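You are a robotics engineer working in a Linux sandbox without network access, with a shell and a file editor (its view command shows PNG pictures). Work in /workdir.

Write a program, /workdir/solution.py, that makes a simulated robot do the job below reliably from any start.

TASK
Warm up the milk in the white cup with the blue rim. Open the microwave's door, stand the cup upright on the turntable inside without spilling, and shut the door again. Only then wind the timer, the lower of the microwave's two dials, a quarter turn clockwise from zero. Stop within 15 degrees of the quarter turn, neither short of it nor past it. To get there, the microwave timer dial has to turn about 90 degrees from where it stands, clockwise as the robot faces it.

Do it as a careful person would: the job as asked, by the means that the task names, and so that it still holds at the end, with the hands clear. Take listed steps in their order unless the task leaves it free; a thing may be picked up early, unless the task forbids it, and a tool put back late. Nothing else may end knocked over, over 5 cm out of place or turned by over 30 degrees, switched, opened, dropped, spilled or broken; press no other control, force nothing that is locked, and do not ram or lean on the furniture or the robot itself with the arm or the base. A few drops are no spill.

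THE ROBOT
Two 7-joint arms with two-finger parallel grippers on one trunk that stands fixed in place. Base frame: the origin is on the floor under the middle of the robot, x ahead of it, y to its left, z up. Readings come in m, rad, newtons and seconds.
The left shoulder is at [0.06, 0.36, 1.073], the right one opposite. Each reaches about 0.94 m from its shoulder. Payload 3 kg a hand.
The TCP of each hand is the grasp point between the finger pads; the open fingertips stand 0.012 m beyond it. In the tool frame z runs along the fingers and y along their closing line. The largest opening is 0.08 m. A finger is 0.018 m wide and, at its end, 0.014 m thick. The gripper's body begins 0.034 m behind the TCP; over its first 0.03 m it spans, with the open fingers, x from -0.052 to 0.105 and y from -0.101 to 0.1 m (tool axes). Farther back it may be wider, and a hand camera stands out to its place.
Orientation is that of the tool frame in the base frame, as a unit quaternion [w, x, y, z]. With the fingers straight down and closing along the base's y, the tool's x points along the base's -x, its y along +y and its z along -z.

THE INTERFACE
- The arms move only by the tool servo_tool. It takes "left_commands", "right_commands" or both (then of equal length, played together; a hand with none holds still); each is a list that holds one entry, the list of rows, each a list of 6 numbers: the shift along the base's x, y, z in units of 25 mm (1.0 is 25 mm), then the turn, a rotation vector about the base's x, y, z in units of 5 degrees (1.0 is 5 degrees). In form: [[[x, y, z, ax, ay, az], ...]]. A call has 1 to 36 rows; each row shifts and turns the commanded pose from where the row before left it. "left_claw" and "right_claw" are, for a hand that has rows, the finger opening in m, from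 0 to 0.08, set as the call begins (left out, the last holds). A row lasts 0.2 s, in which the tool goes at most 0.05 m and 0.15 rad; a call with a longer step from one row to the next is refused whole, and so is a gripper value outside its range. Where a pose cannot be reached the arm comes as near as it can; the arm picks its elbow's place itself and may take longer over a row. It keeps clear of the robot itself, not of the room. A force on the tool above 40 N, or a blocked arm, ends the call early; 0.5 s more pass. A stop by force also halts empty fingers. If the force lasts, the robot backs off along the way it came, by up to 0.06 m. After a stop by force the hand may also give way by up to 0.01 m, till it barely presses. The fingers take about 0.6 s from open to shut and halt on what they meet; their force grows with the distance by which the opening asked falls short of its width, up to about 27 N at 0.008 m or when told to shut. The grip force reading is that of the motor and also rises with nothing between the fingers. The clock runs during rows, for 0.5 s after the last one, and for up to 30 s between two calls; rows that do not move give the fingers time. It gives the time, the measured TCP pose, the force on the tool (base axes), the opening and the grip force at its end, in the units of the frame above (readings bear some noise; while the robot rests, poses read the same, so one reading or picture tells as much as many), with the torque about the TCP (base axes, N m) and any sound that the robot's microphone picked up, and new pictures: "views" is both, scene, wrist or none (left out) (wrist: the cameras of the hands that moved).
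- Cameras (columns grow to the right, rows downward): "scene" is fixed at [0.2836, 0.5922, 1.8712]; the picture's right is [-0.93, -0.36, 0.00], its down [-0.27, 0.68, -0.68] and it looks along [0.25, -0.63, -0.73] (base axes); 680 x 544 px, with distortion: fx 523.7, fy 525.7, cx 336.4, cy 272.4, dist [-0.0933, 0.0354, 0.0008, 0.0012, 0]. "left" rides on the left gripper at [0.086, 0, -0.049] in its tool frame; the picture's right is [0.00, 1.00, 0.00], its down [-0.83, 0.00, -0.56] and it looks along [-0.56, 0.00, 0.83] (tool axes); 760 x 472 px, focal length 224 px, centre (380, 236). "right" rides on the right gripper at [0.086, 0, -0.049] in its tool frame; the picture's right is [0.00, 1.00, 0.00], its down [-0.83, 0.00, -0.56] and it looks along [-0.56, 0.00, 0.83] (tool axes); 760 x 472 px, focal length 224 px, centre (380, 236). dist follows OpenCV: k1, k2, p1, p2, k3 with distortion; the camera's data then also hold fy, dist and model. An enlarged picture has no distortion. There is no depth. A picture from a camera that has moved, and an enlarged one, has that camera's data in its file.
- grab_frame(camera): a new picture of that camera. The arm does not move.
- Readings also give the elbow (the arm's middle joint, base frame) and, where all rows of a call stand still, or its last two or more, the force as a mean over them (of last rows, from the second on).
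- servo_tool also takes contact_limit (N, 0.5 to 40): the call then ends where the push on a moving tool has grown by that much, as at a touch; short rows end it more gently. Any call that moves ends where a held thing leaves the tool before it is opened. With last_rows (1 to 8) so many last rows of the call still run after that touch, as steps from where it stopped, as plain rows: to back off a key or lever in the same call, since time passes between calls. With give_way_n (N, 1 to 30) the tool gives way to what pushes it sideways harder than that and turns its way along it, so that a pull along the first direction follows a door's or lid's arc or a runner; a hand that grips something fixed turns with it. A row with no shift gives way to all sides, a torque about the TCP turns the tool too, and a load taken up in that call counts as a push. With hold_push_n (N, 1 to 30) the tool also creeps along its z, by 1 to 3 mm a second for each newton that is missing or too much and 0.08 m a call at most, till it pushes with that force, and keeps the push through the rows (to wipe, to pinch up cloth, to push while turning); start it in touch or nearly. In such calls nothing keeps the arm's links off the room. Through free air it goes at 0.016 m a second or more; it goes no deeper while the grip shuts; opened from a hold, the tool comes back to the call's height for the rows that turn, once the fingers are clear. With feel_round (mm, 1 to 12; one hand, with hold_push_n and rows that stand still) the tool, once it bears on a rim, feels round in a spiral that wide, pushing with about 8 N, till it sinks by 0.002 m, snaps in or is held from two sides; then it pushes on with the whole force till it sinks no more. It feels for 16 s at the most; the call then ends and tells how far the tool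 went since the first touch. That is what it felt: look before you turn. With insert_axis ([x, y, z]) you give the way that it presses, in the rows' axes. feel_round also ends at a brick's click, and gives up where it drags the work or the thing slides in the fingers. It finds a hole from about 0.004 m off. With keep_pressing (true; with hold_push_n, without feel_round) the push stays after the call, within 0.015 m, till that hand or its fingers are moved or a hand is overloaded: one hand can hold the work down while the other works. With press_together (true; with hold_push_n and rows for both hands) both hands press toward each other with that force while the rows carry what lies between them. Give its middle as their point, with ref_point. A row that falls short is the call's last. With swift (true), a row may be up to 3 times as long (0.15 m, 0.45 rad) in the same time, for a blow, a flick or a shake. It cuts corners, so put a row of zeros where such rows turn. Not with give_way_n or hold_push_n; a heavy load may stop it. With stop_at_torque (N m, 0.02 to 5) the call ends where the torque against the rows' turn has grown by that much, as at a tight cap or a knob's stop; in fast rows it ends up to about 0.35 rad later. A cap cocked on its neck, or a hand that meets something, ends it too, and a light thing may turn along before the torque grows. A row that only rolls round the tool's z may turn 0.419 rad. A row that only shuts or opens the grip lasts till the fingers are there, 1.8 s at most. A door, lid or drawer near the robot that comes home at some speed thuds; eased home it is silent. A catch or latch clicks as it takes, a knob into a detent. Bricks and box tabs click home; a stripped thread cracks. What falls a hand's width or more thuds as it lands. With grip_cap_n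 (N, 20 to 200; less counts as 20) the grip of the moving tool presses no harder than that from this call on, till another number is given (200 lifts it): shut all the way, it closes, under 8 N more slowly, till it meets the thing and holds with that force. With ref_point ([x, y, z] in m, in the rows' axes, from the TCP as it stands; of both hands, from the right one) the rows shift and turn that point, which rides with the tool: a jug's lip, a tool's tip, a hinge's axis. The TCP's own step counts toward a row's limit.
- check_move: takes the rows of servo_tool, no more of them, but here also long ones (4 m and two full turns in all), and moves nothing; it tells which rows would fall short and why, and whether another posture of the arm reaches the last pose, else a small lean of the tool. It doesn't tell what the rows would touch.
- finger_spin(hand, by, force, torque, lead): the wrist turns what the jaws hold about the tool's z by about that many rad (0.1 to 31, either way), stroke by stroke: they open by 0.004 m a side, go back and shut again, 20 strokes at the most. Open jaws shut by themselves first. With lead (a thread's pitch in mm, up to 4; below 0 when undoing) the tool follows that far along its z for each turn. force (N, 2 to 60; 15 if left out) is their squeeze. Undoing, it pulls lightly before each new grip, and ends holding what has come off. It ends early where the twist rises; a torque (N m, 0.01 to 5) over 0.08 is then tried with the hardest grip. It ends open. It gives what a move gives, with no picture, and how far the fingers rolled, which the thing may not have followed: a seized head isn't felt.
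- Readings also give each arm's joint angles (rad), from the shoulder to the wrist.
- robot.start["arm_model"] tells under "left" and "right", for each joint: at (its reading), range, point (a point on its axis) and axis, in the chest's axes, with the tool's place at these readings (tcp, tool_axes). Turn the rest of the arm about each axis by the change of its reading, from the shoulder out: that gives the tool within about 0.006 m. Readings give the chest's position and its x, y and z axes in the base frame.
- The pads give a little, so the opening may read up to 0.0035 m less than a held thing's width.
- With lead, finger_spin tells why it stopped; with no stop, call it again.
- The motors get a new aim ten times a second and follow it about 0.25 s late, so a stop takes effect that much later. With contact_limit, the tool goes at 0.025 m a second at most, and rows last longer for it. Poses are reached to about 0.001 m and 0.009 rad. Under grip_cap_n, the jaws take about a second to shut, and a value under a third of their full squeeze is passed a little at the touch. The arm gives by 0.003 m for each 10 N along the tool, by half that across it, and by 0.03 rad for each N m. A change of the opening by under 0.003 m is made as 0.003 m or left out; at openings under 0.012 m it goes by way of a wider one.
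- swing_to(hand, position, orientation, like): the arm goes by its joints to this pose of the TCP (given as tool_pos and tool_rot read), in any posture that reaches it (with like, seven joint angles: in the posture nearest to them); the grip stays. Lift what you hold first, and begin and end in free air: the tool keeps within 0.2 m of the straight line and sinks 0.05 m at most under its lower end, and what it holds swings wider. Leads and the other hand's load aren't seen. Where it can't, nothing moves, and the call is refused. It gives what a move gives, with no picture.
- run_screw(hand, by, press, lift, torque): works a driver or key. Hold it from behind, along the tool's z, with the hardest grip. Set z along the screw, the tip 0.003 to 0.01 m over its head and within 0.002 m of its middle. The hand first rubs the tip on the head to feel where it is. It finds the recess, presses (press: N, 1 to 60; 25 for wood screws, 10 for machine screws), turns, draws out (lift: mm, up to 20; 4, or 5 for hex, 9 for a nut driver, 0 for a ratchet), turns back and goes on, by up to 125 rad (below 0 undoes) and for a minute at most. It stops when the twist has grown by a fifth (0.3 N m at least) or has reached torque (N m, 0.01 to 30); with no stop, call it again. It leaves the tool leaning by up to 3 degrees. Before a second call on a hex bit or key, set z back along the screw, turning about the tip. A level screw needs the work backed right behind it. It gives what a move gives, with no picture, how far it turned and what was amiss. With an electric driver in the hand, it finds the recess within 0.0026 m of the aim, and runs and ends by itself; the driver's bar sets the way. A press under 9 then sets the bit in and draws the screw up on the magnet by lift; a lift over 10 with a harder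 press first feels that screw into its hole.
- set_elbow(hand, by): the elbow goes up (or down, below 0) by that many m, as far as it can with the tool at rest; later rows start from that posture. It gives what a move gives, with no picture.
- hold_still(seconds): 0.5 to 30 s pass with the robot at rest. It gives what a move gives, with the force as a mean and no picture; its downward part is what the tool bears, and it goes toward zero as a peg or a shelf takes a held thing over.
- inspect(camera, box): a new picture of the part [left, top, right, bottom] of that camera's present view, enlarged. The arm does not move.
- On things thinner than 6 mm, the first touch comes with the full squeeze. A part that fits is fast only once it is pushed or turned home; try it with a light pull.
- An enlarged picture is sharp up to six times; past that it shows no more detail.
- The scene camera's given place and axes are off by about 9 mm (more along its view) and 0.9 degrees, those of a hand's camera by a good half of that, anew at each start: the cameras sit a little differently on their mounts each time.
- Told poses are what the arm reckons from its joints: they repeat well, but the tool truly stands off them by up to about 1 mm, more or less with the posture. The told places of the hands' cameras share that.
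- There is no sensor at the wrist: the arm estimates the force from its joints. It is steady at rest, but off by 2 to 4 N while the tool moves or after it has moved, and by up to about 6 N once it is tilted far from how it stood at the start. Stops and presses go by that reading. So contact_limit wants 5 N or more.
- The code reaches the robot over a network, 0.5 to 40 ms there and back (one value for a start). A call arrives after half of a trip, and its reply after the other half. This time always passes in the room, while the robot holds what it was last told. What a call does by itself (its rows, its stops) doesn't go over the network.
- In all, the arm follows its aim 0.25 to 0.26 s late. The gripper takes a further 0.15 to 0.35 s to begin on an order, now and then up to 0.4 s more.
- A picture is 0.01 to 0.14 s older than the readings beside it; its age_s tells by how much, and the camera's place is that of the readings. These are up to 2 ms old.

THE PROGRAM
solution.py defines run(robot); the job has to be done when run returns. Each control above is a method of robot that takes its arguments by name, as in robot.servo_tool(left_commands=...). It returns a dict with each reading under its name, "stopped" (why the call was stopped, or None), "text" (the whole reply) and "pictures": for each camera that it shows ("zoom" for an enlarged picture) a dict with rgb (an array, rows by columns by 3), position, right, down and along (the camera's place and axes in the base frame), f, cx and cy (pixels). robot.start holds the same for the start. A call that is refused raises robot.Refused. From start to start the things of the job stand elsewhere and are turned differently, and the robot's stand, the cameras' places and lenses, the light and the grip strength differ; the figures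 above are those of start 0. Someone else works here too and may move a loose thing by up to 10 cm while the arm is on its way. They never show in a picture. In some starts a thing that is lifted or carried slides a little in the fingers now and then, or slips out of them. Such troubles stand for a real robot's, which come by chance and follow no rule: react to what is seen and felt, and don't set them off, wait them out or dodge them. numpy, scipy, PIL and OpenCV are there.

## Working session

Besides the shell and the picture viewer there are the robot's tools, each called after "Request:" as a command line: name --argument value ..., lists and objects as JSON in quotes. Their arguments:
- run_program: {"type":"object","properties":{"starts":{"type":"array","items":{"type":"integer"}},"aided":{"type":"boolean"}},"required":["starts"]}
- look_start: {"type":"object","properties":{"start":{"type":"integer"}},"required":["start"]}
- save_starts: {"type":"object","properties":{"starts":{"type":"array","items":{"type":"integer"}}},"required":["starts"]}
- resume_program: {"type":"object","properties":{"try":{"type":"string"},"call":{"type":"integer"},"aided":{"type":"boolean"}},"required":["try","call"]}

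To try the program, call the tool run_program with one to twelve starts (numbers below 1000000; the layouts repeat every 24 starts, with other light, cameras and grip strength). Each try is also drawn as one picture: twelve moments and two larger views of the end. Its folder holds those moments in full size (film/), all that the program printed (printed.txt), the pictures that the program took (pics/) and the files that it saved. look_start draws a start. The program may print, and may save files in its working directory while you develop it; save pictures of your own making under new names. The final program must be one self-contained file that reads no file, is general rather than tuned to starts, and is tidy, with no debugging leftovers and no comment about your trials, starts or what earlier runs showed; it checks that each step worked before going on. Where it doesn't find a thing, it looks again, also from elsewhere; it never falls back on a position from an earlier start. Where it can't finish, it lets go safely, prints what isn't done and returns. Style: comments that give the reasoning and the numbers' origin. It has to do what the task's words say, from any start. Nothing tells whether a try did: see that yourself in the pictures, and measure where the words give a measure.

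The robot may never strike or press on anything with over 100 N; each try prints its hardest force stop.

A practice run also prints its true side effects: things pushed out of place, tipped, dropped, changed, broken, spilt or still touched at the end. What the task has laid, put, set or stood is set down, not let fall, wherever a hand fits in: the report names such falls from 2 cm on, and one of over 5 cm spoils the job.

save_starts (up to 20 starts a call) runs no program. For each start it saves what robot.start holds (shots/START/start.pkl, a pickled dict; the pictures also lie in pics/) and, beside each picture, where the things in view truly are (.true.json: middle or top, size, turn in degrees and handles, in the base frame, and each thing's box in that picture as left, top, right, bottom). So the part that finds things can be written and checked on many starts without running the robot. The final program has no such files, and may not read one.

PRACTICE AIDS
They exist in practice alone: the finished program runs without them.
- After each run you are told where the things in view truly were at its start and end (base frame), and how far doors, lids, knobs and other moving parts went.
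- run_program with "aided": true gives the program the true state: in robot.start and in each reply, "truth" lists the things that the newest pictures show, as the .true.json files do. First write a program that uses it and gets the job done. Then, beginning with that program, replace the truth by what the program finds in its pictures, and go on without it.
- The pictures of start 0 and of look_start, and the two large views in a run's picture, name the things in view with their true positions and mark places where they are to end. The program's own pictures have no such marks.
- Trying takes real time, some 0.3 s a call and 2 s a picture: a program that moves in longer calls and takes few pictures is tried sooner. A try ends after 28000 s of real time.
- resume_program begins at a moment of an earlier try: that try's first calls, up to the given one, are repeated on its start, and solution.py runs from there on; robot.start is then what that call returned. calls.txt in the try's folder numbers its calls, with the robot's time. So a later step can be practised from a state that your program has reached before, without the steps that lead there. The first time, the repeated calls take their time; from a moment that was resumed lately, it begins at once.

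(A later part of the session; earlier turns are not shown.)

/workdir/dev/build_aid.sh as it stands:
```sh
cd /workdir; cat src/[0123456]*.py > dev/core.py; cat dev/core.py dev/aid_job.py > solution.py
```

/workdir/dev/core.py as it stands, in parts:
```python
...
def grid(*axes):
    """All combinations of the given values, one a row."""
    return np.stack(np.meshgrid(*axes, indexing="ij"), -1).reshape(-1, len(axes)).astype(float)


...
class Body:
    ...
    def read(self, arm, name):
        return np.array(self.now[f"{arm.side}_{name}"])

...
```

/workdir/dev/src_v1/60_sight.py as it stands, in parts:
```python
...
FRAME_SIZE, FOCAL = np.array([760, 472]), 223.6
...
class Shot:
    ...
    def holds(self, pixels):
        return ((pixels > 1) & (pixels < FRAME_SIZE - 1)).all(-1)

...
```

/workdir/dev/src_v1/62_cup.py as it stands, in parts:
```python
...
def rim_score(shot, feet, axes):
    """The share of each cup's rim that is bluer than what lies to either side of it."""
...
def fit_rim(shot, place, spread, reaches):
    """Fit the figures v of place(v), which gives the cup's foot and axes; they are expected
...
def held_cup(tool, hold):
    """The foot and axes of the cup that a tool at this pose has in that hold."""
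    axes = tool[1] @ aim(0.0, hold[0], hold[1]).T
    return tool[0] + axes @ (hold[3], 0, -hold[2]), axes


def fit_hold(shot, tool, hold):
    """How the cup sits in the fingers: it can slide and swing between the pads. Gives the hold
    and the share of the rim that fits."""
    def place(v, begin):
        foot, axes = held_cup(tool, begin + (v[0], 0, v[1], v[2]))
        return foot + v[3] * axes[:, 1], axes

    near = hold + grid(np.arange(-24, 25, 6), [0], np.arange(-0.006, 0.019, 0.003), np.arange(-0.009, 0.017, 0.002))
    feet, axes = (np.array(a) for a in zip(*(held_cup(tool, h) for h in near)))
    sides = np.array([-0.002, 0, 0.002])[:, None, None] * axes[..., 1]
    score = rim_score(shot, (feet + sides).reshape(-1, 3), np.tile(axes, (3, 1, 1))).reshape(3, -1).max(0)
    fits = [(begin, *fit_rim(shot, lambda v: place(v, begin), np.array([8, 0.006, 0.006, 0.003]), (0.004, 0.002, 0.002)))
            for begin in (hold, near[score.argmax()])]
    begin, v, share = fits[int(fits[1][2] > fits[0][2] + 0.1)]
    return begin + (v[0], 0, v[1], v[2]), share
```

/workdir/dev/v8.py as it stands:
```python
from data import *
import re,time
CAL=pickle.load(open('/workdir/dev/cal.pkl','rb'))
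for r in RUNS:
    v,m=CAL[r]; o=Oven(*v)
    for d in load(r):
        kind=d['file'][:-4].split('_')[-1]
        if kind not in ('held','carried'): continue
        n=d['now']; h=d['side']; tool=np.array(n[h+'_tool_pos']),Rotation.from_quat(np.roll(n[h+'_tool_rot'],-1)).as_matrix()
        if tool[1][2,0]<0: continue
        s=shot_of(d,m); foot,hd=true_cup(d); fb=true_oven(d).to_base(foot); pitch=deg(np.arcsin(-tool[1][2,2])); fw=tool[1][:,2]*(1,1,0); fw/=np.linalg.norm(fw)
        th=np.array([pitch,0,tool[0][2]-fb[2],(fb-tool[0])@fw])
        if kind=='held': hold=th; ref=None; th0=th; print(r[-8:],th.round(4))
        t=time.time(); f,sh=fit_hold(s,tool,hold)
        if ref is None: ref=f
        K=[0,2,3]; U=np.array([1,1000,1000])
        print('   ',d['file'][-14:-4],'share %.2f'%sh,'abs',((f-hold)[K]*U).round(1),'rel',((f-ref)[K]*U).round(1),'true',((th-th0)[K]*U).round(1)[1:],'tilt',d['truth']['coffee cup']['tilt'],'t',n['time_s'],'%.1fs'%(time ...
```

View /workdir/start0/pics/000_scene.png

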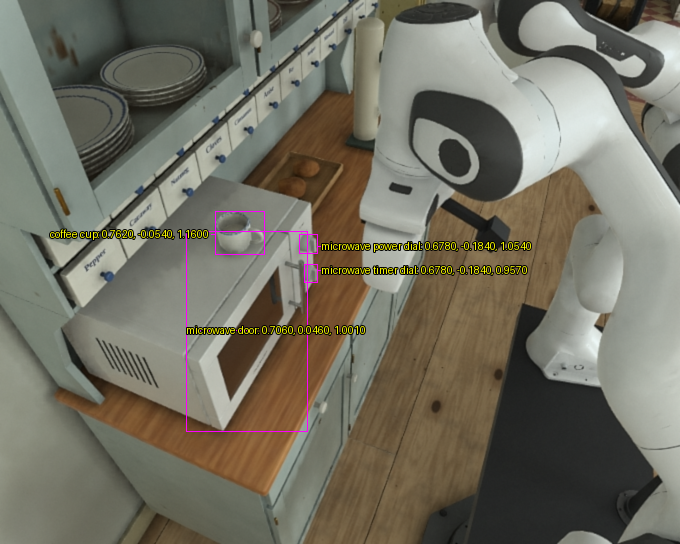

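```bash
cd /workdir; for f in cal v3 v4 v9 v7; do echo "#### $f"; cat dev/$f.py; done; cat runs/010_start31/log.txt | cut -c1-220 | head -120
```

```text
#### cal
from data import *
out={}
for r in RUNS:
    D=load(r,'oven')+load(r,'wide')+load(r,'bar')[:1]; D=[d for d in D if d['truth']['microwave door']['now']<1]
    m=[np.zeros(6),np.zeros(6)]; S=pickle.load(open(r+'/start.pkl','rb'))
    G=guess_ovens([Shot(S['pictures'][h],.08,x) for h,x in zip(HANDS,m)])
    shots=[shot_of(d,m) for d in D]; o=true_oven(D[0])
    f,sh=fit_oven(shots,G[0],m,(.02,.008,.003,.002))
    key=np.array([[*BAR,1.07],TIMER,PLATE]); e=(o.to_oven(f.to_base(key))-key)*1000
    print(r[-11:],len(D),e.ravel().round(1),round(f.yaw-o.yaw,2),sh.round(2))
    out[r]=(np.r_[f.origin,f.yaw],m)
pickle.dump(out,open('/workdir/dev/cal.pkl','wb'))
#### v3
from data import *
M=pickle.load(open('/workdir/dev/mounts.pkl','rb'))
def fit(shots,oven,mounts,reaches,sig,bias):
    def errors(v):
        trial=Oven(*v[:4]); seen=[]
        for shot,e in zip(shots,edges):
            h=int(shot.mount is mounts[1]); seen.append(edge_errors(shot,trial,e,v[4:16].reshape(2,6)[h])+v[16+h]*FOCAL/shot.f)
        return np.concatenate([np.concatenate(seen)/sig,[v[2]/.0005],v[4:16]/np.tile([.0055]*3+[.003,.003,.006],2),v[16:]/bias])
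    b=np.zeros(2)
    for reach in reaches:
        edges=[find_edges(s,oven,reach) for s in shots]
        def loss(z):
            n=len(z)-15; c=(reach*200/sig)**2; r=np.zeros((3,len(z))); r[0]=z; r[1]=1
            t=1+z[:n]/c; r[0,:n]=c*np.log(t); r[1,:n]=1/t; r[2,:n]=-1/t**2/c; return r
        v=least_squares(errors,np.r_[oven.origin,oven.yaw,mounts[0],mounts[1],b],loss=loss,x_scale=np.r_[[1.]*3,100,[1.]*12,100,100],max_nfev=15).x
        oven,mounts[0][:],mounts[1][:],b=Oven(*v[:4]),v[4:10],v[10:16],v[16:]
    return oven,b,errors(v)[:-15]*sig
data=[]
for r in RUNS:
    if r not in M: continue
    D=load(r,'oven')+load(r,'bar')[:1]; S=pickle.load(open(r+'/start.pkl','rb')); m=[np.zeros(6),np.zeros(6)]
    data.append((r,D,guess_ovens([Shot(S['pictures'][h],.08,x) for h,x in zip(HANDS,m)])[0]))
for sel in ([0,1,2,4],[0,1,2,3,4,5]):
 for sig,bias in ((.3,1e-4),(1,1e-4),(2,1e-4),(.3,.5),(1,.5),(2,.5)):
  Z=[];B=[]
  for r,D,g in data:
    m=[np.zeros(6),np.zeros(6)]; shots=[shot_of(D[i],m) for i in sel]; o=true_oven(D[0])
    f,b,res=fit(shots,g,m,(.02,.008,.003,.002),sig,bias)
    key=np.array([[*BAR,1.07],TIMER,PLATE]); e=(o.to_oven(f.to_base(key))-key)*1000
    Z.append(np.r_[e.ravel(),f.yaw-o.yaw,np.median(np.abs(res))]); B.append(b)
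  Z=np.array(Z); print(len(sel),sig,bias,'rms',np.sqrt((Z**2).mean(0)).round(2),'mean',Z.mean(0)[[0,1,2,9]].round(2),'max',np.abs(Z[:,:9]).max().round(1))
print(np.array(B).T.round(2))
#### v4
from data import *
from mont import mont
ims=[]
for f in ['010_start28/11_cup','010_start28/13_pre','010_start28/16_held','010_start28/21_carried','010_start28/22_placed','010_start28/23_placed']:
    d=pickle.load(open(f'/workdir/runs/{f}.pkl','rb')); rgb=d['pic']['rgb'].astype(np.float32)
    b=np.log(rgb[...,2]+10)-np.log(rgb[...,0]+10); b=cv2.GaussianBlur(b,(0,0),.7)
    th=b-cv2.medianBlur(np.clip(b*80+128,0,255).astype(np.uint8),31).astype(np.float32)/80+1.6
    ims+= [rgb[:,130:630,::-1].astype(np.uint8),cv2.cvtColor(np.clip(th*300+60,0,255).astype(np.uint8)[:,130:630],cv2.COLOR_GRAY2BGR)]
mont(ims,'/workdir/dev/m1.png',4,1,['']*12)
#### v9
from data import *
CAL=pickle.load(open('/workdir/dev/cal.pkl','rb'))
for r in RUNS:
    v,m=CAL[r]; o=Oven(*v); out=r[-8:]
    for d in load(r,'dial'):
        a,c=dial_angle(shot_of(d,m),o); t=d['truth']['microwave timer dial']['now']; out+=' | %5.1f %+5.1f c%4.1f'%(t,a-t,c)
    out+='   DOOR'
    for d in load(r,'bar'):
        a,c=door_angle(shot_of(d,m),o); t=d['truth']['microwave door']['now']; out+=' | %5.1f %+5.1f s%.2f'%(t,a-t,c)
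    print(out)
#### v7
from data import *
CAL=pickle.load(open('/workdir/dev/cal.pkl','rb'))
for pat in sys.argv[1:]:
  for r in RUNS:
    v,m=CAL[r]; o=Oven(*v)
    for d in load(r,pat):
        if 'coffee cup' not in d['truth'] or d['truth']['coffee cup']['tilt']>4: continue
        s=shot_of(d,m); foot,hd=true_cup(d); fb=true_oven(d).to_base(foot)
        e=s.place()-fb-.06*UP; el=deg(np.arcsin(e[2]/np.linalg.norm(e)))
        if el<20 or not (foot[2]<1 and foot[0]>0): continue
        x,sh=fit_rim(s,lambda v:(fb+v,o.axes),np.array([.003,.003,.003]),(.005,.002)); print(d['file'][19:-4],(x*1000).round(1),sh,'el %.0f d %.2f'%(el,np.linalg.norm(e)))
   reach right True t 5.7 [-1.089 -0.749 -0.005  2.199 -0.005  1.702 -0.291] err 0.011 None
look [ 0.3  0.  30.   0.   0.3]
   reach left True t 11.8 [ 0.375 -0.321  0.112  2.541 -2.278  0.627 -0.634] err 0.02 None
look [ 0.3  50.   25.   60.   -0.15]
   reach left True t 15.0 [ 0.696  0.227  0.218  2.072 -1.485  1.37  -1.812] err 0.012 None
   reach left True t 21.6 [-1.063 -0.754 -0.021  2.203 -0.014  1.698 -0.278] err 0.037 None
look [ 0.3  0.  30.   0.   0.3]
   reach right True t 28.3 [ 0.717  0.262  0.29   1.916 -1.81   1.044 -0.983] err 0.038 None
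look [  0.3 -40.   25.  -60.   -0.1]
   reach right True t 31.4 [ 0.925  0.794  0.351  1.25  -1.578  1.564 -2.072] err 0.046 None
door left 1.1229115724563599 [ 68.    180.      1.074] 0.0 0.0
   reach right True t 40.1 [-1.063 -0.749 -0.023  2.199 -0.012  1.698 -0.284] err 0.037 None
   reach left True t 46.3 [ 0.44   0.215  0.066  1.698 -0.246  0.906  0.628] err 0.047 None
   play 6 t 49.2 left [0.6756, 0.051, 1.1475] F [2.6, 1.2, 2.5] T [-0.35, 0.55, 0.08] gap 0.04 0.0 stop None []
   play 8 t 51.4 left [0.7054, 0.0513, 1.0737] F [1.7, 2.5, 2.3] T [-0.35, 0.5, 0.16] gap 0.04 0.2 stop None []
   play 6 t 53.5 left [0.7052, 0.0506, 1.0735] F [2.1, -0.1, 3.9] T [-0.36, 0.68, 0.17] gap 0.0119 36.3 stop None []
gap 0.0119
   play 36 t 61.2 left [0.4347, 0.4535, 1.0736] F [6.0, -1.3, 1.5] T [-0.19, 0.15, -0.18] gap 0.0119 35.6 stop None []
True
   play 6 t 63.3 left [0.4347, 0.4535, 1.0736] F [2.3, 0.1, 0.7] T [-0.23, 0.13, -0.02] gap 0.0398 0.1 stop None []
   play 5 t 64.9 left [0.4393, 0.4833, 1.1482] F [2.2, 1.9, -0.1] T [-0.28, 0.2, -0.23] gap 0.0398 0.0 stop None []
   play 6 t 67.2 left [0.4394, 0.4837, 1.148] F [0.9, 1.7, 0.5] T [-0.25, 0.08, -0.12] gap 0.0799 0.0 stop None []
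door now 99.1
look left [ 0.2   30.    46.     0.     0.046]
   reach left True t 70.4 [ 0.408  0.264 -0.08   1.642 -1.23   0.792 -1.545] err 0.009 None
carry left [ 0.1567 -0.1077  1.13  ] 17.0 0.9738220897587865 [12.      0.      0.05    0.0055] 0.0 [ 0.155 -0.181  0.912] 10.0
   reach left True t 77.8 [ 0.361  0.346 -0.307  1.539 -2.646  0.094 -0.382] err 0.031 None
   play 4 t 79.2 left [0.8453, 0.2602, 1.1841] F [1.2, -4.3, 4.4] T [-0.34, 0.93, 0.38] gap 0.0799 0.0 stop None []
   play 6 t 81.0 left [0.8928, 0.2598, 1.1796] F [3.3, -1.7, 3.0] T [-0.37, 0.86, 0.12] gap 0.0799 0.0 stop None []
   play 6 t 83.1 left [0.8928, 0.2603, 1.18] F [3.0, -2.1, 3.7] T [-0.41, 0.93, 0.17] gap 0.0671 36.0 stop None []
gap 0.0671
   play 2 t 84.1 left [0.8928, 0.26, 1.1822] F [4.6, -1.6, 2.9] T [-0.37, 1.13, 0.06] gap 0.0671 36.1 stop None []
True
   cup 0 (array([ 0.1567, -0.1087,  1.132 ]), np.float64(17.0)) 0 off [ 0.    -0.001 -0.001]
   play 5 t 85.7 left [0.8498, 0.26, 1.1829] F [3.3, -1.9, -0.4] T [-0.2, 0.76, 0.25] gap 0.0671 36.4 stop None []
True
   play 16 t 87.6 left [0.7876, 0.2608, 1.1871] F [1.6, -0.2, 4.5] T [-0.3, 0.82, -0.02] gap 0.0044 0.2 stop stopped in row 7 (left hand): the held thing left the tool; the commanded pose is now the measured one []
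False
   cup 2 (array([ 0.1039, -0.1102,  1.13  ]), np.float64(35.0)) 0 off [ 0.1639 -0.0025 -0.015 ]
   play 13 t 90.9 left [0.6766, 0.1859, 1.1955] F [5.2, -0.9, 3.9] T [-0.33, 1.11, 0.28] gap 0.0 26.9 stop None []
True
   cup 3 (array([ 0.1039, -0.1102,  1.13  ]), np.float64(35.0)) 0 off [ 0.1639  0.0708 -0.015 ]
   play 20 t 95.5 left [0.6766, 0.1857, 0.97] F [3.0, -1.8, 3.3] T [-0.35, 0.83, 0.46] gap 0.0 26.6 stop None []
True
   cup 4 (array([ 0.1039, -0.1102,  1.13  ]), np.float64(35.0)) 0 off [0.1639 0.0708 0.21  ]
   play 15 t 99.0 left [0.8422, 0.1774, 0.9695] F [1.9, -0.1, 3.7] T [-0.5, 0.87, 0.02] gap 0.0 27.1 stop None []
True
   play 6 t 100.8 left [0.8911, 0.1855, 0.9693] F [2.1, -2.7, 2.3] T [-0.33, 0.67, 0.32] gap 0.0 27.7 stop None []
True
   cup 6 (array([ 0.1039, -0.1102,  1.13  ]), np.float64(35.0)) 0 off [-0.0511  0.0708  0.21  ]
   play 15 t 104.3 left [0.8915, 0.1854, 0.9589] F [2.3, -1.6, 4.0] T [-0.24, 0.89, 0.49] gap 0.0 27.3 stop None []
down True
   play 6 t 106.8 left [0.8915, 0.1854, 0.9589] F [2.3, -1.6, 3.9] T [-0.23, 0.89, 0.49] gap 0.08 0.1 stop None []
   play 6 t 108.6 left [0.8422, 0.1776, 0.9694] F [4.0, -1.1, 2.9] T [-0.29, 0.98, 0.12] gap 0.08 0.0 stop None []
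   play 15 t 112.1 left [0.6761, 0.186, 0.9695] F [3.4, -0.4, 3.5] T [-0.2, 0.87, 0.12] gap 0.08 0.0 stop None []
   cup (array([ 0.1039, -0.1102,  1.13  ]), np.float64(35.0)) 0
   play 12 t 115.1 left [0.6768, 0.186, 1.1948] F [2.5, 0.7, 1.0] T [-0.33, 0.65, -0.25] gap 0.08 0.1 stop None []
door left 1.1229115724563599 [ 68.    180.      1.074] 0.0 0.0
   reach left True t 121.2 [ 0.042 -0.414 -0.436  2.251  0.161  1.459 -2.11 ] err 0.012 None
   play 6 t 123.4 left [0.4398, 0.4842, 1.1482] F [2.0, 0.3, 3.0] T [-0.06, 0.36, -0.02] gap 0.04 0.1 stop None []
   play 8 t 125.5 left [0.4349, 0.4544, 1.0742] F [0.8, -0.3, 2.0] T [-0.14, 0.09, 0.28] gap 0.04 0.2 stop None []
   play 6 t 127.6 left [0.4351, 0.4544, 1.0743] F [2.2, 0.4, 2.9] T [-0.19, 0.11, 0.2] gap 0.0119 36.5 stop None []
gap 0.0119
   play 35 t 135.2 left [0.6835, 0.0537, 1.0739] F [2.1, -1.1, 2.4] T [-0.58, 0.4, 0.33] gap 0.0119 35.9 stop None []
True
   play 10 t 137.7 left [0.7045, 0.0503, 1.0739] F [-5.7, 1.3, 3.5] T [-0.34, 0.78, -0.08] gap 0.0119 35.9 stop None ['heard: click']
True
   play 6 t 140.6 left [0.7045, 0.0504, 1.0739] F [2.2, 2.3, 2.2] T [-0.45, 0.57, 0.01] gap 0.0398 0.1 stop None []
   play 5 t 142.2 left [0.6763, 0.0515, 1.1481] F [3.1, -1.4, 1.0] T [0.03, 0.57, -0.04] gap 0.0398 0.0 stop None []
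   play 6 t 144.5 left [0.6763, 0.0514, 1.148] F [3.2, -1.4, 0.9] T [0.02, 0.58, -0.04] gap 0.0799 0.2 stop None []
door now -0.0
dial left 1.399999976158142 0.0 -22.5
   reach left True t 151.0 [ 0.309  0.599  0.475  2.    -2.424  1.283 -0.194] err 0.013 None
   play 6 t 153.1 left [0.6526, -0.0343, 0.9566] F [2.5, -2.1, 4.6] T [-0.42, 0.89, 0.25] gap 0.0559 0.1 stop None []
   play 2 t 154.1 left [0.6526, -0.0343, 0.9565] F [2.2, -2.1, 4.6] T [-0.41, 0.9, 0.25] gap 0.0559 0.1 stop None []
   play 7 t 156.1 left [0.7228, -0.0336, 0.9566] F [1.8, -2.6, 4.3] T [-0.49, 0.83, 0.25] gap 0.0559 0.1 stop None []
   play 6 t 158.2 left [0.7228, -0.0339, 0.9568] F [2.2, -4.4, 4.6] T [-0.47, 0.79, 0.26] gap 0.0388 35.6 stop None []
gap 0.0388
   play 21 t 162.9 left [0.7228, -0.0337, 0.9569] F [2.1, -3.6, 4.4] T [-0.44, 0.85, 0.29] gap 0.0388 36.0 stop None []
True
   play 6 t 165.0 left [0.7228, -0.0337, 0.9569] F [2.0, -3.0, 4.6] T [-0.44, 0.81, 0.21] gap 0.0558 0.0 stop None []
   play 7 t 167.0 left [0.6526, -0.0341, 0.9573] F [5.6, -2.7, 3.3] T [-0.22, 0.8, 0.15] gap 0.0558 0.1 stop None []
dial 43.8
   play 13 t 170.1 left [0.6531, -0.0342, 0.9572] F [2.0, -2.1, 2.2] T [-0.3, 0.71, 0.16] gap 0.0558 0.0 stop None []
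   play 7 t 172.0 left [0.7228, -0.0344, 0.9569] F [1.8, -2.0, 3.9] T [-0.53, 0.93, 0.16] gap 0.0558 0.1 stop None []
   play 6 t 174.2 left [0.7228, -0.0343, 0.9569] F [1.7, -2.0, 4.0] T [-0.52, 0.98, 0.2] gap 0.0388 35.6 stop None []
gap 0.0388
   play 21 t 178.9 left [0.7228, -0.034, 0.9569] F [2.4, -2.9, 4.1] T [-0.41, 0.82, 0.2] gap 0.0388 36.4 stop None []
True
   play 6 t 181.0 left [0.7228, -0.034, 0.9569] F [2.9, -2.6, 2.9] T [-0.38, 0.77, 0.17] gap 0.0558 0.0 stop None []
   play 7 t 183.0 left [0.6529, -0.0342, 0.9569] F [2.6, -3.8, 3.2] T [-0.29, 0.81, 0.27] gap 0.0558 0.1 stop None []
dial 85.8
   play 13 t 186.1 left [0.6532, -0.034, 0.9571] F [2.0, -1.4, 4.2] T [-0.36, 0.89, 0.11] gap 0.0558 0.1 stop None []
   reach left True t 195.2 [-1.065 -0.749 -0.023  2.199 -0.01   1.702 -0.284] err 0.035 None
dial 82.4
```

```bash
cd /workdir; python - <<'EOF'
import re
p='src/62_cup.py'; s=open(p).read()
i=s.index('def fit_hold')
s=s[:i]+'''def fit_hold(shot, tool, hold):
    """How the cup sits in the fingers, between which it can slide down and out. Gives the hold
    and the share of the rim that fits, which is small if the cup hangs askew."""
    def place(v, begin):
        foot, axes = held_cup(tool, begin + (v[0], 0, v[1], v[2]))
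        return foot + v[3] * axes[:, 1], axes

    near = hold + grid([0], [0], np.arange(-0.008, 0.019, 0.002), np.arange(-0.010, 0.017, 0.002))
    feet, axes = (np.array(a) for a in zip(*(held_cup(tool, h) for h in near)))
    sides = np.array([-0.002, 0, 0.002])[:, None, None] * axes[..., 1]
    score = rim_score(shot, (feet + sides).reshape(-1, 3), np.tile(axes, (3, 1, 1))).reshape(3, -1).max(0)
    # A tilt of the rim looks much like a shift, so the fit is allowed very little of it.
    fits = [(begin, *fit_rim(shot, lambda v: place(v, begin), np.array([0.5, 0.006, 0.006, 0.003]), (0.004, 0.002, 0.002)))
            for begin in (hold, near[score.argmax()])]
    begin, v, share = fits[int(fits[1][2] > fits[0][2] + 0.1)]
    return begin + (0, 0, v[1], v[2]), share
'''
open(p,'w').write(s)
p='src/60_sight.py'; s=open(p).read()
s=s.replace("(pixels < FRAME_SIZE - 1)","(pixels < np.array(self.grey.shape[::-1]) - 1)")
open(p,'w').write(s)
EOF
sh dev/build_aid.sh; cd dev; python v8.py 2>&1 | cut -c1-150
```

```text
9_start1 [45.0838  0.      0.0534  0.0025]
    t1/14_held share 1.00 abs [ 0.  -0.1 -2.7] rel [0. 0. 0.] true [0. 0.] tilt 0 t 84.5 0.1s
    15_carried share 1.00 abs [ 0.  -0.2 -2. ] rel [ 0.  -0.1  0.7] true [-0.4 -0.1] tilt 0 t 92.9 0.1s
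9_start1 [45.0167  0.      0.0541  0.0033]
    t1/20_held share 1.00 abs [ 0.   0.2 -3.1] rel [0. 0. 0.] true [0. 0.] tilt 0 t 109.1 0.1s
    21_carried share 1.00 abs [ 0.   0.2 -2.6] rel [0.  0.  0.5] true [-0.1 -0.1] tilt 0 t 116.1 0.1s
9_start1 [18.0457  0.      0.0456  0.0059]
    t1/32_held share 0.93 abs [ 0.  -0.5 -0.6] rel [0. 0. 0.] true [0. 0.] tilt 0 t 169.5 0.1s
    33_carried share 0.85 abs [0.  0.6 0.6] rel [0.  1.1 1.2] true [1.6 1.1] tilt 1 t 174.5 0.1s
    34_carried share 0.88 abs [0.  0.1 0.6] rel [0.  0.5 1.2] true [1.1 1.2] tilt 1 t 180.9 0.1s
    35_carried share 0.72 abs [0.  0.2 0.9] rel [0.  0.7 1.5] true [1.7 0.8] tilt 1 t 185.6 0.1s
_start11 [17.9314  0.      0.046   0.0066]
    11/14_held share 1.00 abs [ 0.   0.4 -1. ] rel [0. 0. 0.] true [0. 0.] tilt 0 t 84.6 0.1s
    15_carried share 1.00 abs [ 0.   0.9 -1. ] rel [0.  0.5 0. ] true [-0.6 -0.2] tilt 0 t 89.4 0.1s
    16_carried share 0.93 abs [ 0.   0.3 -0.7] rel [ 0.  -0.1  0.3] true [ 0.3 -0.6] tilt 0 t 99.1 0.1s
    17_carried share 0.95 abs [ 0.   0.1 -0.7] rel [ 0.  -0.3  0.3] true [ 0.7 -1.6] tilt 0 t 104.9 0.1s
_start16 [25.9669  0.      0.0429  0.0083]
    16/14_held share 0.93 abs [0.  0.4 1.7] rel [0. 0. 0.] true [0. 0.] tilt 0 t 85.3 0.1s
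    15_carried share 0.90 abs [0.  0.5 1.5] rel [ 0.   0.1 -0.2] true [ 0.1 -0.5] tilt 0 t 93.0 0.1s
9_start2 [17.7884  0.      0.0462  0.0072]
    t2/14_held share 1.00 abs [0.  0.2 0.9] rel [0. 0. 0.] true [0. 0.] tilt 0 t 90.2 0.1s
    15_carried share 1.00 abs [0.  1.1 1.1] rel [0.  0.9 0.2] true [ 0.2 -0.2] tilt 0 t 95.8 0.1s
    16_carried share 0.95 abs [0.  1.6 2.2] rel [0.  1.4 1.3] true [0.2 0.4] tilt 0 t 104.2 0.1s
    17_carried share 0.85 abs [0.  0.5 1.1] rel [0.  0.3 0.2] true [-0.  -0.4] tilt 0 t 109.3 0.1s
9_start3 [17.9856  0.      0.0461  0.0062]
    t3/14_held share 1.00 abs [0.  1.1 2.4] rel [0. 0. 0.] true [0. 0.] tilt 1 t 75.1 0.1s
    15_carried share 0.95 abs [0.  1.7 2.9] rel [0.  0.5 0.5] true [0.6 0.5] tilt 1 t 80.6 0.1s
    16_carried share 0.95 abs [0.  2.4 2.8] rel [0.  1.3 0.4] true [0.7 0.2] tilt 1 t 88.2 0.1s
    17_carried share 0.62 abs [0.  1.9 2.5] rel [0.  0.8 0.1] true [0.3 0.7] tilt 1 t 94.0 0.1s
_start28 [25.8737  0.      0.0432  0.0074]
    28/16_held share 0.75 abs [ 0.  -0.3  0.7] rel [0. 0. 0.] true [0. 0.] tilt 0 t 112.6 0.1s
    17_carried share 0.75 abs [ 0.  -0.6  0.6] rel [ 0.  -0.3 -0.1] true [ 0.6 -0.5] tilt 0 t 113.5 0.1s
    18_carried share 0.78 abs [ 0.  -0.   0.7] rel [ 0.   0.3 -0. ] true [ 0.1 -0.4] tilt 0 t 117.1 0.1s
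    19_carried share 0.78 abs [0.  0.2 0.9] rel [0.  0.5 0.2] true [-0.1  0.2] tilt 0 t 121.1 0.1s
    20_carried share 0.82 abs [0.  0.3 2.9] rel [0.  0.7 2.1] true [1.4 2.3] tilt 2 t 125.6 0.1s
    21_carried share 0.78 abs [0.  0.4 3.1] rel [0.  0.7 2.4] true [1.4 1.7] tilt 2 t 131.0 0.1s
_start29 [18.2014  0.      0.046   0.0071]
    29/15_held share 1.00 abs [ 0.  -0.4  0. ] rel [0. 0. 0.] true [0. 0.] tilt 0 t 92.4 0.1s
    16_carried share 0.97 abs [ 0.  -0.3  0.2] rel [0.  0.2 0.2] true [ 0.5 -0.4] tilt 0 t 93.4 0.1s
    17_carried share 0.88 abs [0.  0.8 0.1] rel [0.  1.2 0.1] true [0.3 0. ] tilt 0 t 97.8 0.1s
    18_carried share 0.85 abs [0.  0.6 0.5] rel [0.  1.1 0.5] true [0.5 0. ] tilt 0 t 99.3 0.1s
    19_carried share 0.85 abs [0.  0.8 0.3] rel [0.  1.2 0.3] true [0.3 0. ] tilt 0 t 103.9 0.1s
    20_carried share 0.55 abs [0.  0.3 0.5] rel [0.  0.8 0.5] true [0.6 0.4] tilt 1 t 109.3 0.1s
_start30 [18.139   0.      0.0455  0.0063]
    30/15_held share 0.90 abs [ 0.  -1.2  1.2] rel [0. 0. 0.] true [0. 0.] tilt 0 t 84.3 0.1s
    16_carried share 0.90 abs [ 0.  -1.1  1.1] rel [ 0.   0.1 -0.1] true [ 0.4 -0.7] tilt 0 t 85.3 0.1s
    17_carried share 0.85 abs [0.  8.7 7.4] rel [0.  9.8 6.1] true [8.9 6.6] tilt 0 t 90.3 0.1s
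    18_carried share 0.85 abs [0.  9.4 8.3] rel [ 0.  10.5  7. ] true [9.1 6.6] tilt 0 t 92.8 0.1s
    19_carried share 0.78 abs [0.  9.4 7.8] rel [ 0.  10.6  6.5] true [8.5 6.4] tilt 0 t 97.3 0.1s
    20_carried share 0.30 abs [ 0.  -7.1 11.8] rel [ 0.  -6.  10.6] true [ 37.  -15.6] tilt 35 t 103.2 0.1s
_start31 [11.929   0.      0.05    0.0059]
    31/15_held share 1.00 abs [0.  0.3 1. ] rel [0. 0. 0.] true [0. 0.] tilt 0 t 83.1 0.1s
    16_carried share 1.00 abs [0.  0.3 0.5] rel [ 0.  -0.  -0.5] true [ 0.2 -0. ] tilt 0 t 84.1 0.1s
    17_carried share 0.00 abs [0. 0. 0.] rel [ 0.  -0.3 -1. ] true [ 7.1 52.4] tilt 0 t 87.6 0.1s
    18_carried share 0.00 abs [0. 0. 0.] rel [ 0.  -0.3 -1. ] true [ 15.5 173.2] tilt 0 t 90.9 0.0s
    19_carried share 0.05 abs [ 0.  -0.4 -0.8] rel [ 0.  -0.7 -1.8] true [-210.   173.3] tilt 0 t 95.5 0.1s
    20_carried share 0.00 abs [0. 0. 0.] rel [ 0.  -0.3 -1. ] true [-210.7  -38. ] tilt 0 t 100.8 0.1s
_start33 [26.1295  0.      0.043   0.0081]
    33/15_held share 0.68 abs [ 0.   1.8 -0.5] rel [0. 0. 0.] true [0. 0.] tilt 0 t 103.8 0.1s
    16_carried share 0.65 abs [ 0.   2.  -0.9] rel [ 0.   0.2 -0.4] true [-0.1 -0.6] tilt 0 t 104.8 0.1s
    17_carried share 0.85 abs [0.  1.5 0.9] rel [ 0.  -0.2  1.3] true [1.4 0.9] tilt 2 t 110.5 0.1s
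    18_carried share 0.90 abs [0.  2.2 2.5] rel [0.  0.4 2.9] true [2.8 2.1] tilt 3 t 114.8 0.1s
    19_carried share 0.78 abs [0.  2.6 2.6] rel [0.  0.8 3.1] true [2.6 2.3] tilt 3 t 119.4 0.1s
    20_carried share 0.82 abs [0.  1.  2.8] rel [ 0.  -0.7  3.3] true [2.3 1.9] tilt 3 t 124.5 0.1s
_start34 [19.9503  0.      0.0623  0.0052]
    34/15_held share 0.75 abs [ 0.  -0.1 -1.2] rel [0. 0. 0.] true [0. 0.] tilt 0 t 91.4 0.1s
    16_carried share 0.68 abs [ 0.   0.5 -1. ] rel [0.  0.7 0.1] true [ 0.7 -0.3] tilt 0 t 92.3 0.1s
    17_carried share 1.00 abs [ 0.   0.7 -1.7] rel [ 0.   0.9 -0.5] true [ 1.  -0.3] tilt 1 t 99.8 0.1s
_start34 [18.0654  0.      0.046   0.0081]
    34/23_held share 1.00 abs [ 0.  -0.8 -0.9] rel [0. 0. 0.] true [0. 0.] tilt 0 t 122.2 0.1s
    24_carried share 1.00 abs [ 0.  -0.4 -1. ] rel [ 0.   0.3 -0.1] true [-0.2 -0.6] tilt 0 t 123.1 0.1s
    25_carried share 1.00 abs [ 0.  -0.2 -0.9] rel [ 0.   0.5 -0. ] true [-0.1 -0.8] tilt 0 t 127.1 0.1s
    26_carried share 1.00 abs [ 0.  -0.2 -0.9] rel [ 0.   0.5 -0. ] true [ 0.5 -0.7] tilt 0 t 131.3 0.1s
    27_carried share 0.97 abs [ 0.  -0.1 -1.1] rel [ 0.   0.7 -0.2] true [-0.1 -1.1] tilt 0 t 135.8 0.1s
    28_carried share 0.88 abs [ 0.  -0.6 -0.7] rel [0.  0.1 0.2] true [ 0.5 -0.9] tilt 0 t 141.2 0.1s
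_start40 [25.7861  0.      0.043   0.008 ]
    40/15_held share 0.88 abs [0.  1.  0.7] rel [0. 0. 0.] true [0. 0.] tilt 0 t 90.7 0.1s
    16_carried share 0.93 abs [0.  1.1 0.2] rel [ 0.   0.1 -0.5] true [-0.3 -0.1] tilt 0 t 91.8 0.1s
    17_carried share 0.88 abs [0.  1.3 1.1] rel [0.  0.2 0.5] true [-0.  -0.7] tilt 0 t 98.5 0.1s
_start40 [18.0469  0.      0.0461  0.0066]
    40/23_held share 1.00 abs [0.  0.3 1.3] rel [0. 0. 0.] true [0. 0.] tilt 0 t 117.4 0.1s
    24_carried share 0.97 abs [0.  0.4 1.5] rel [0.  0.1 0.2] true [-0.1 -0.1] tilt 0 t 118.4 0.1s
    25_carried share 0.95 abs [0.  0.8 1.3] rel [0.  0.5 0. ] true [0.  0.3] tilt 0 t 122.5 0.1s
    26_carried share 0.93 abs [0.  0.8 1.1] rel [ 0.   0.5 -0.1] true [0.3 0.2] tilt 0 t 125.1 0.1s
    27_carried share 0.93 abs [0.  0.9 0.8] rel [ 0.   0.5 -0.5] true [-0.  -0.2] tilt 0 t 129.7 0.1s
    28_carried share 0.85 abs [0.  1.1 1.2] rel [ 0.   0.8 -0.1] true [0.4 0.2] tilt 0 t 134.2 0.1s
_start41 [17.7905  0.      0.046   0.0062]
    41/23_held share 0.97 abs [ 0.  -0.3 -0.4] rel [0. 0. 0.] true [0. 0.] tilt 0 t 111.6 0.1s
    24_carried share 0.97 abs [ 0.  -0.   0.1] rel [0.  0.3 0.5] true [-0.1  0.1] tilt 0 t 112.5 0.1s
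    25_carried share 0.93 abs [ 0.   0.7 -0.1] rel [0.  1.  0.3] true [0.2 0.5] tilt 0 t 116.6 0.1s
    26_carried share 0.95 abs [0.  0.3 0.4] rel [0.  0.6 0.8] true [0.3 0.2] tilt 0 t 119.1 0.1s
    27_carried share 1.00 abs [0.  0.1 0. ] rel [0.  0.4 0.4] true [ 0.6 -0.1] tilt 0 t 123.7 0.1s
    28_carried share 0.82 abs [ 0.  -0.9  0.1] rel [ 0.  -0.6  0.5] true [-0.2  0.1] tilt 0 t 128.7 0.1s
_start43 [17.8189  0.      0.0462  0.0066]
    43/15_held share 0.97 abs [0.  0.5 0.9] rel [0. 0. 0.] true [0. 0.] tilt 0 t 106.6 0.1s
    16_carried share 0.97 abs [0.  0.5 0.7] rel [ 0.  -0.  -0.2] true [0.6 0.6] tilt 0 t 107.6 0.1s
    17_carried share 0.95 abs [0.  1.  0.8] rel [ 0.   0.4 -0.1] true [0.3 0.5] tilt 0 t 112.3 0.1s
    18_carried share 0.97 abs [0.  0.9 1.3] rel [0.  0.4 0.4] true [-0.2  0.8] tilt 0 t 116.6 0.1s
    19_carried share 0.93 abs [0.  0.9 0.9] rel [ 0.   0.4 -0. ] true [ 0.7 -0.1] tilt 0 t 121.2 0.1s
    20_carried share 0.75 abs [0.  0.1 0.5] rel [ 0.  -0.4 -0.4] true [0.8 0.5] tilt 0 t 127.0 0.1s
_start44 [17.9268  0.      0.0458  0.0057]
    44/23_held share 1.00 abs [ 0.  -0.1 -0.4] rel [0. 0. 0.] true [0. 0.] tilt 0 t 125.8 0.1s
    24_carried share 1.00 abs [ 0.   0.2 -0.4] rel [ 0.   0.3 -0. ] true [0.8 0.1] tilt 0 t 126.8 0.1s
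    25_carried share 1.00 abs [ 0.   0.6 -0. ] rel [0.  0.7 0.4] true [-0.1  1.1] tilt 0 t 130.8 0.1s
    26_carried share 1.00 abs [ 0.   0.4 -0.6] rel [ 0.   0.5 -0.2] true [-0.4 -0. ] tilt 0 t 133.4 0.1s
    27_carried share 0.97 abs [ 0.   0.8 -0.3] rel [0.  0.9 0.2] true [-0.4  0.1] tilt 0 t 137.9 0.1s
    28_carried share 1.00 abs [ 0.   0.7 -0. ] rel [0.  0.8 0.4] true [0.1 0.7] tilt 0 t 143.2 0.1s
_start47 [4.9438 0.     0.0647 0.0037]
    47/15_held share 0.70 abs [ 0.  -0.9 -0.6] rel [0. 0. 0.] true [0. 0.] tilt 0 t 108.0 0.1s
    16_carried share 0.68 abs [ 0.  -0.8 -0.2] rel [0.  0.1 0.4] true [-0.5  0.1] tilt 0 t 109.0 0.1s
    17_carried share 0.85 abs [0.  1.1 0.2] rel [0.  2.  0.8] true [ 0.7 -0.1] tilt 0 t 118.4 0.1s
_start47 [11.9977  0.      0.0497  0.0059]
    47/23_held share 1.00 abs [ 0.  -0.2  1. ] rel [0. 0. 0.] true [0. 0.] tilt 0 t 163.6 0.1s
    24_carried share 1.00 abs [0.  0.  0.5] rel [ 0.   0.2 -0.5] true [-0.3  0.7] tilt 0 t 164.6 0.1s
    25_carried share 0.88 abs [0.  1.5 1.7] rel [0.  1.7 0.8] true [ 0. -0.] tilt 0 t 168.6 0.1s
    26_carried share 0.93 abs [0.  1.6 1.2] rel [0.  1.8 0.2] true [0.3 0.4] tilt 0 t 169.9 0.1s
    27_carried share 0.90 abs [0.  1.7 1. ] rel [0.  1.9 0.1] true [0.7 0.4] tilt 0 t 174.5 0.1s
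    28_carried share 0.53 abs [0.  1.2 0.9] rel [ 0.   1.4 -0. ] true [ 0.6 -0.2] tilt 0 t 180.1 0.1s
```

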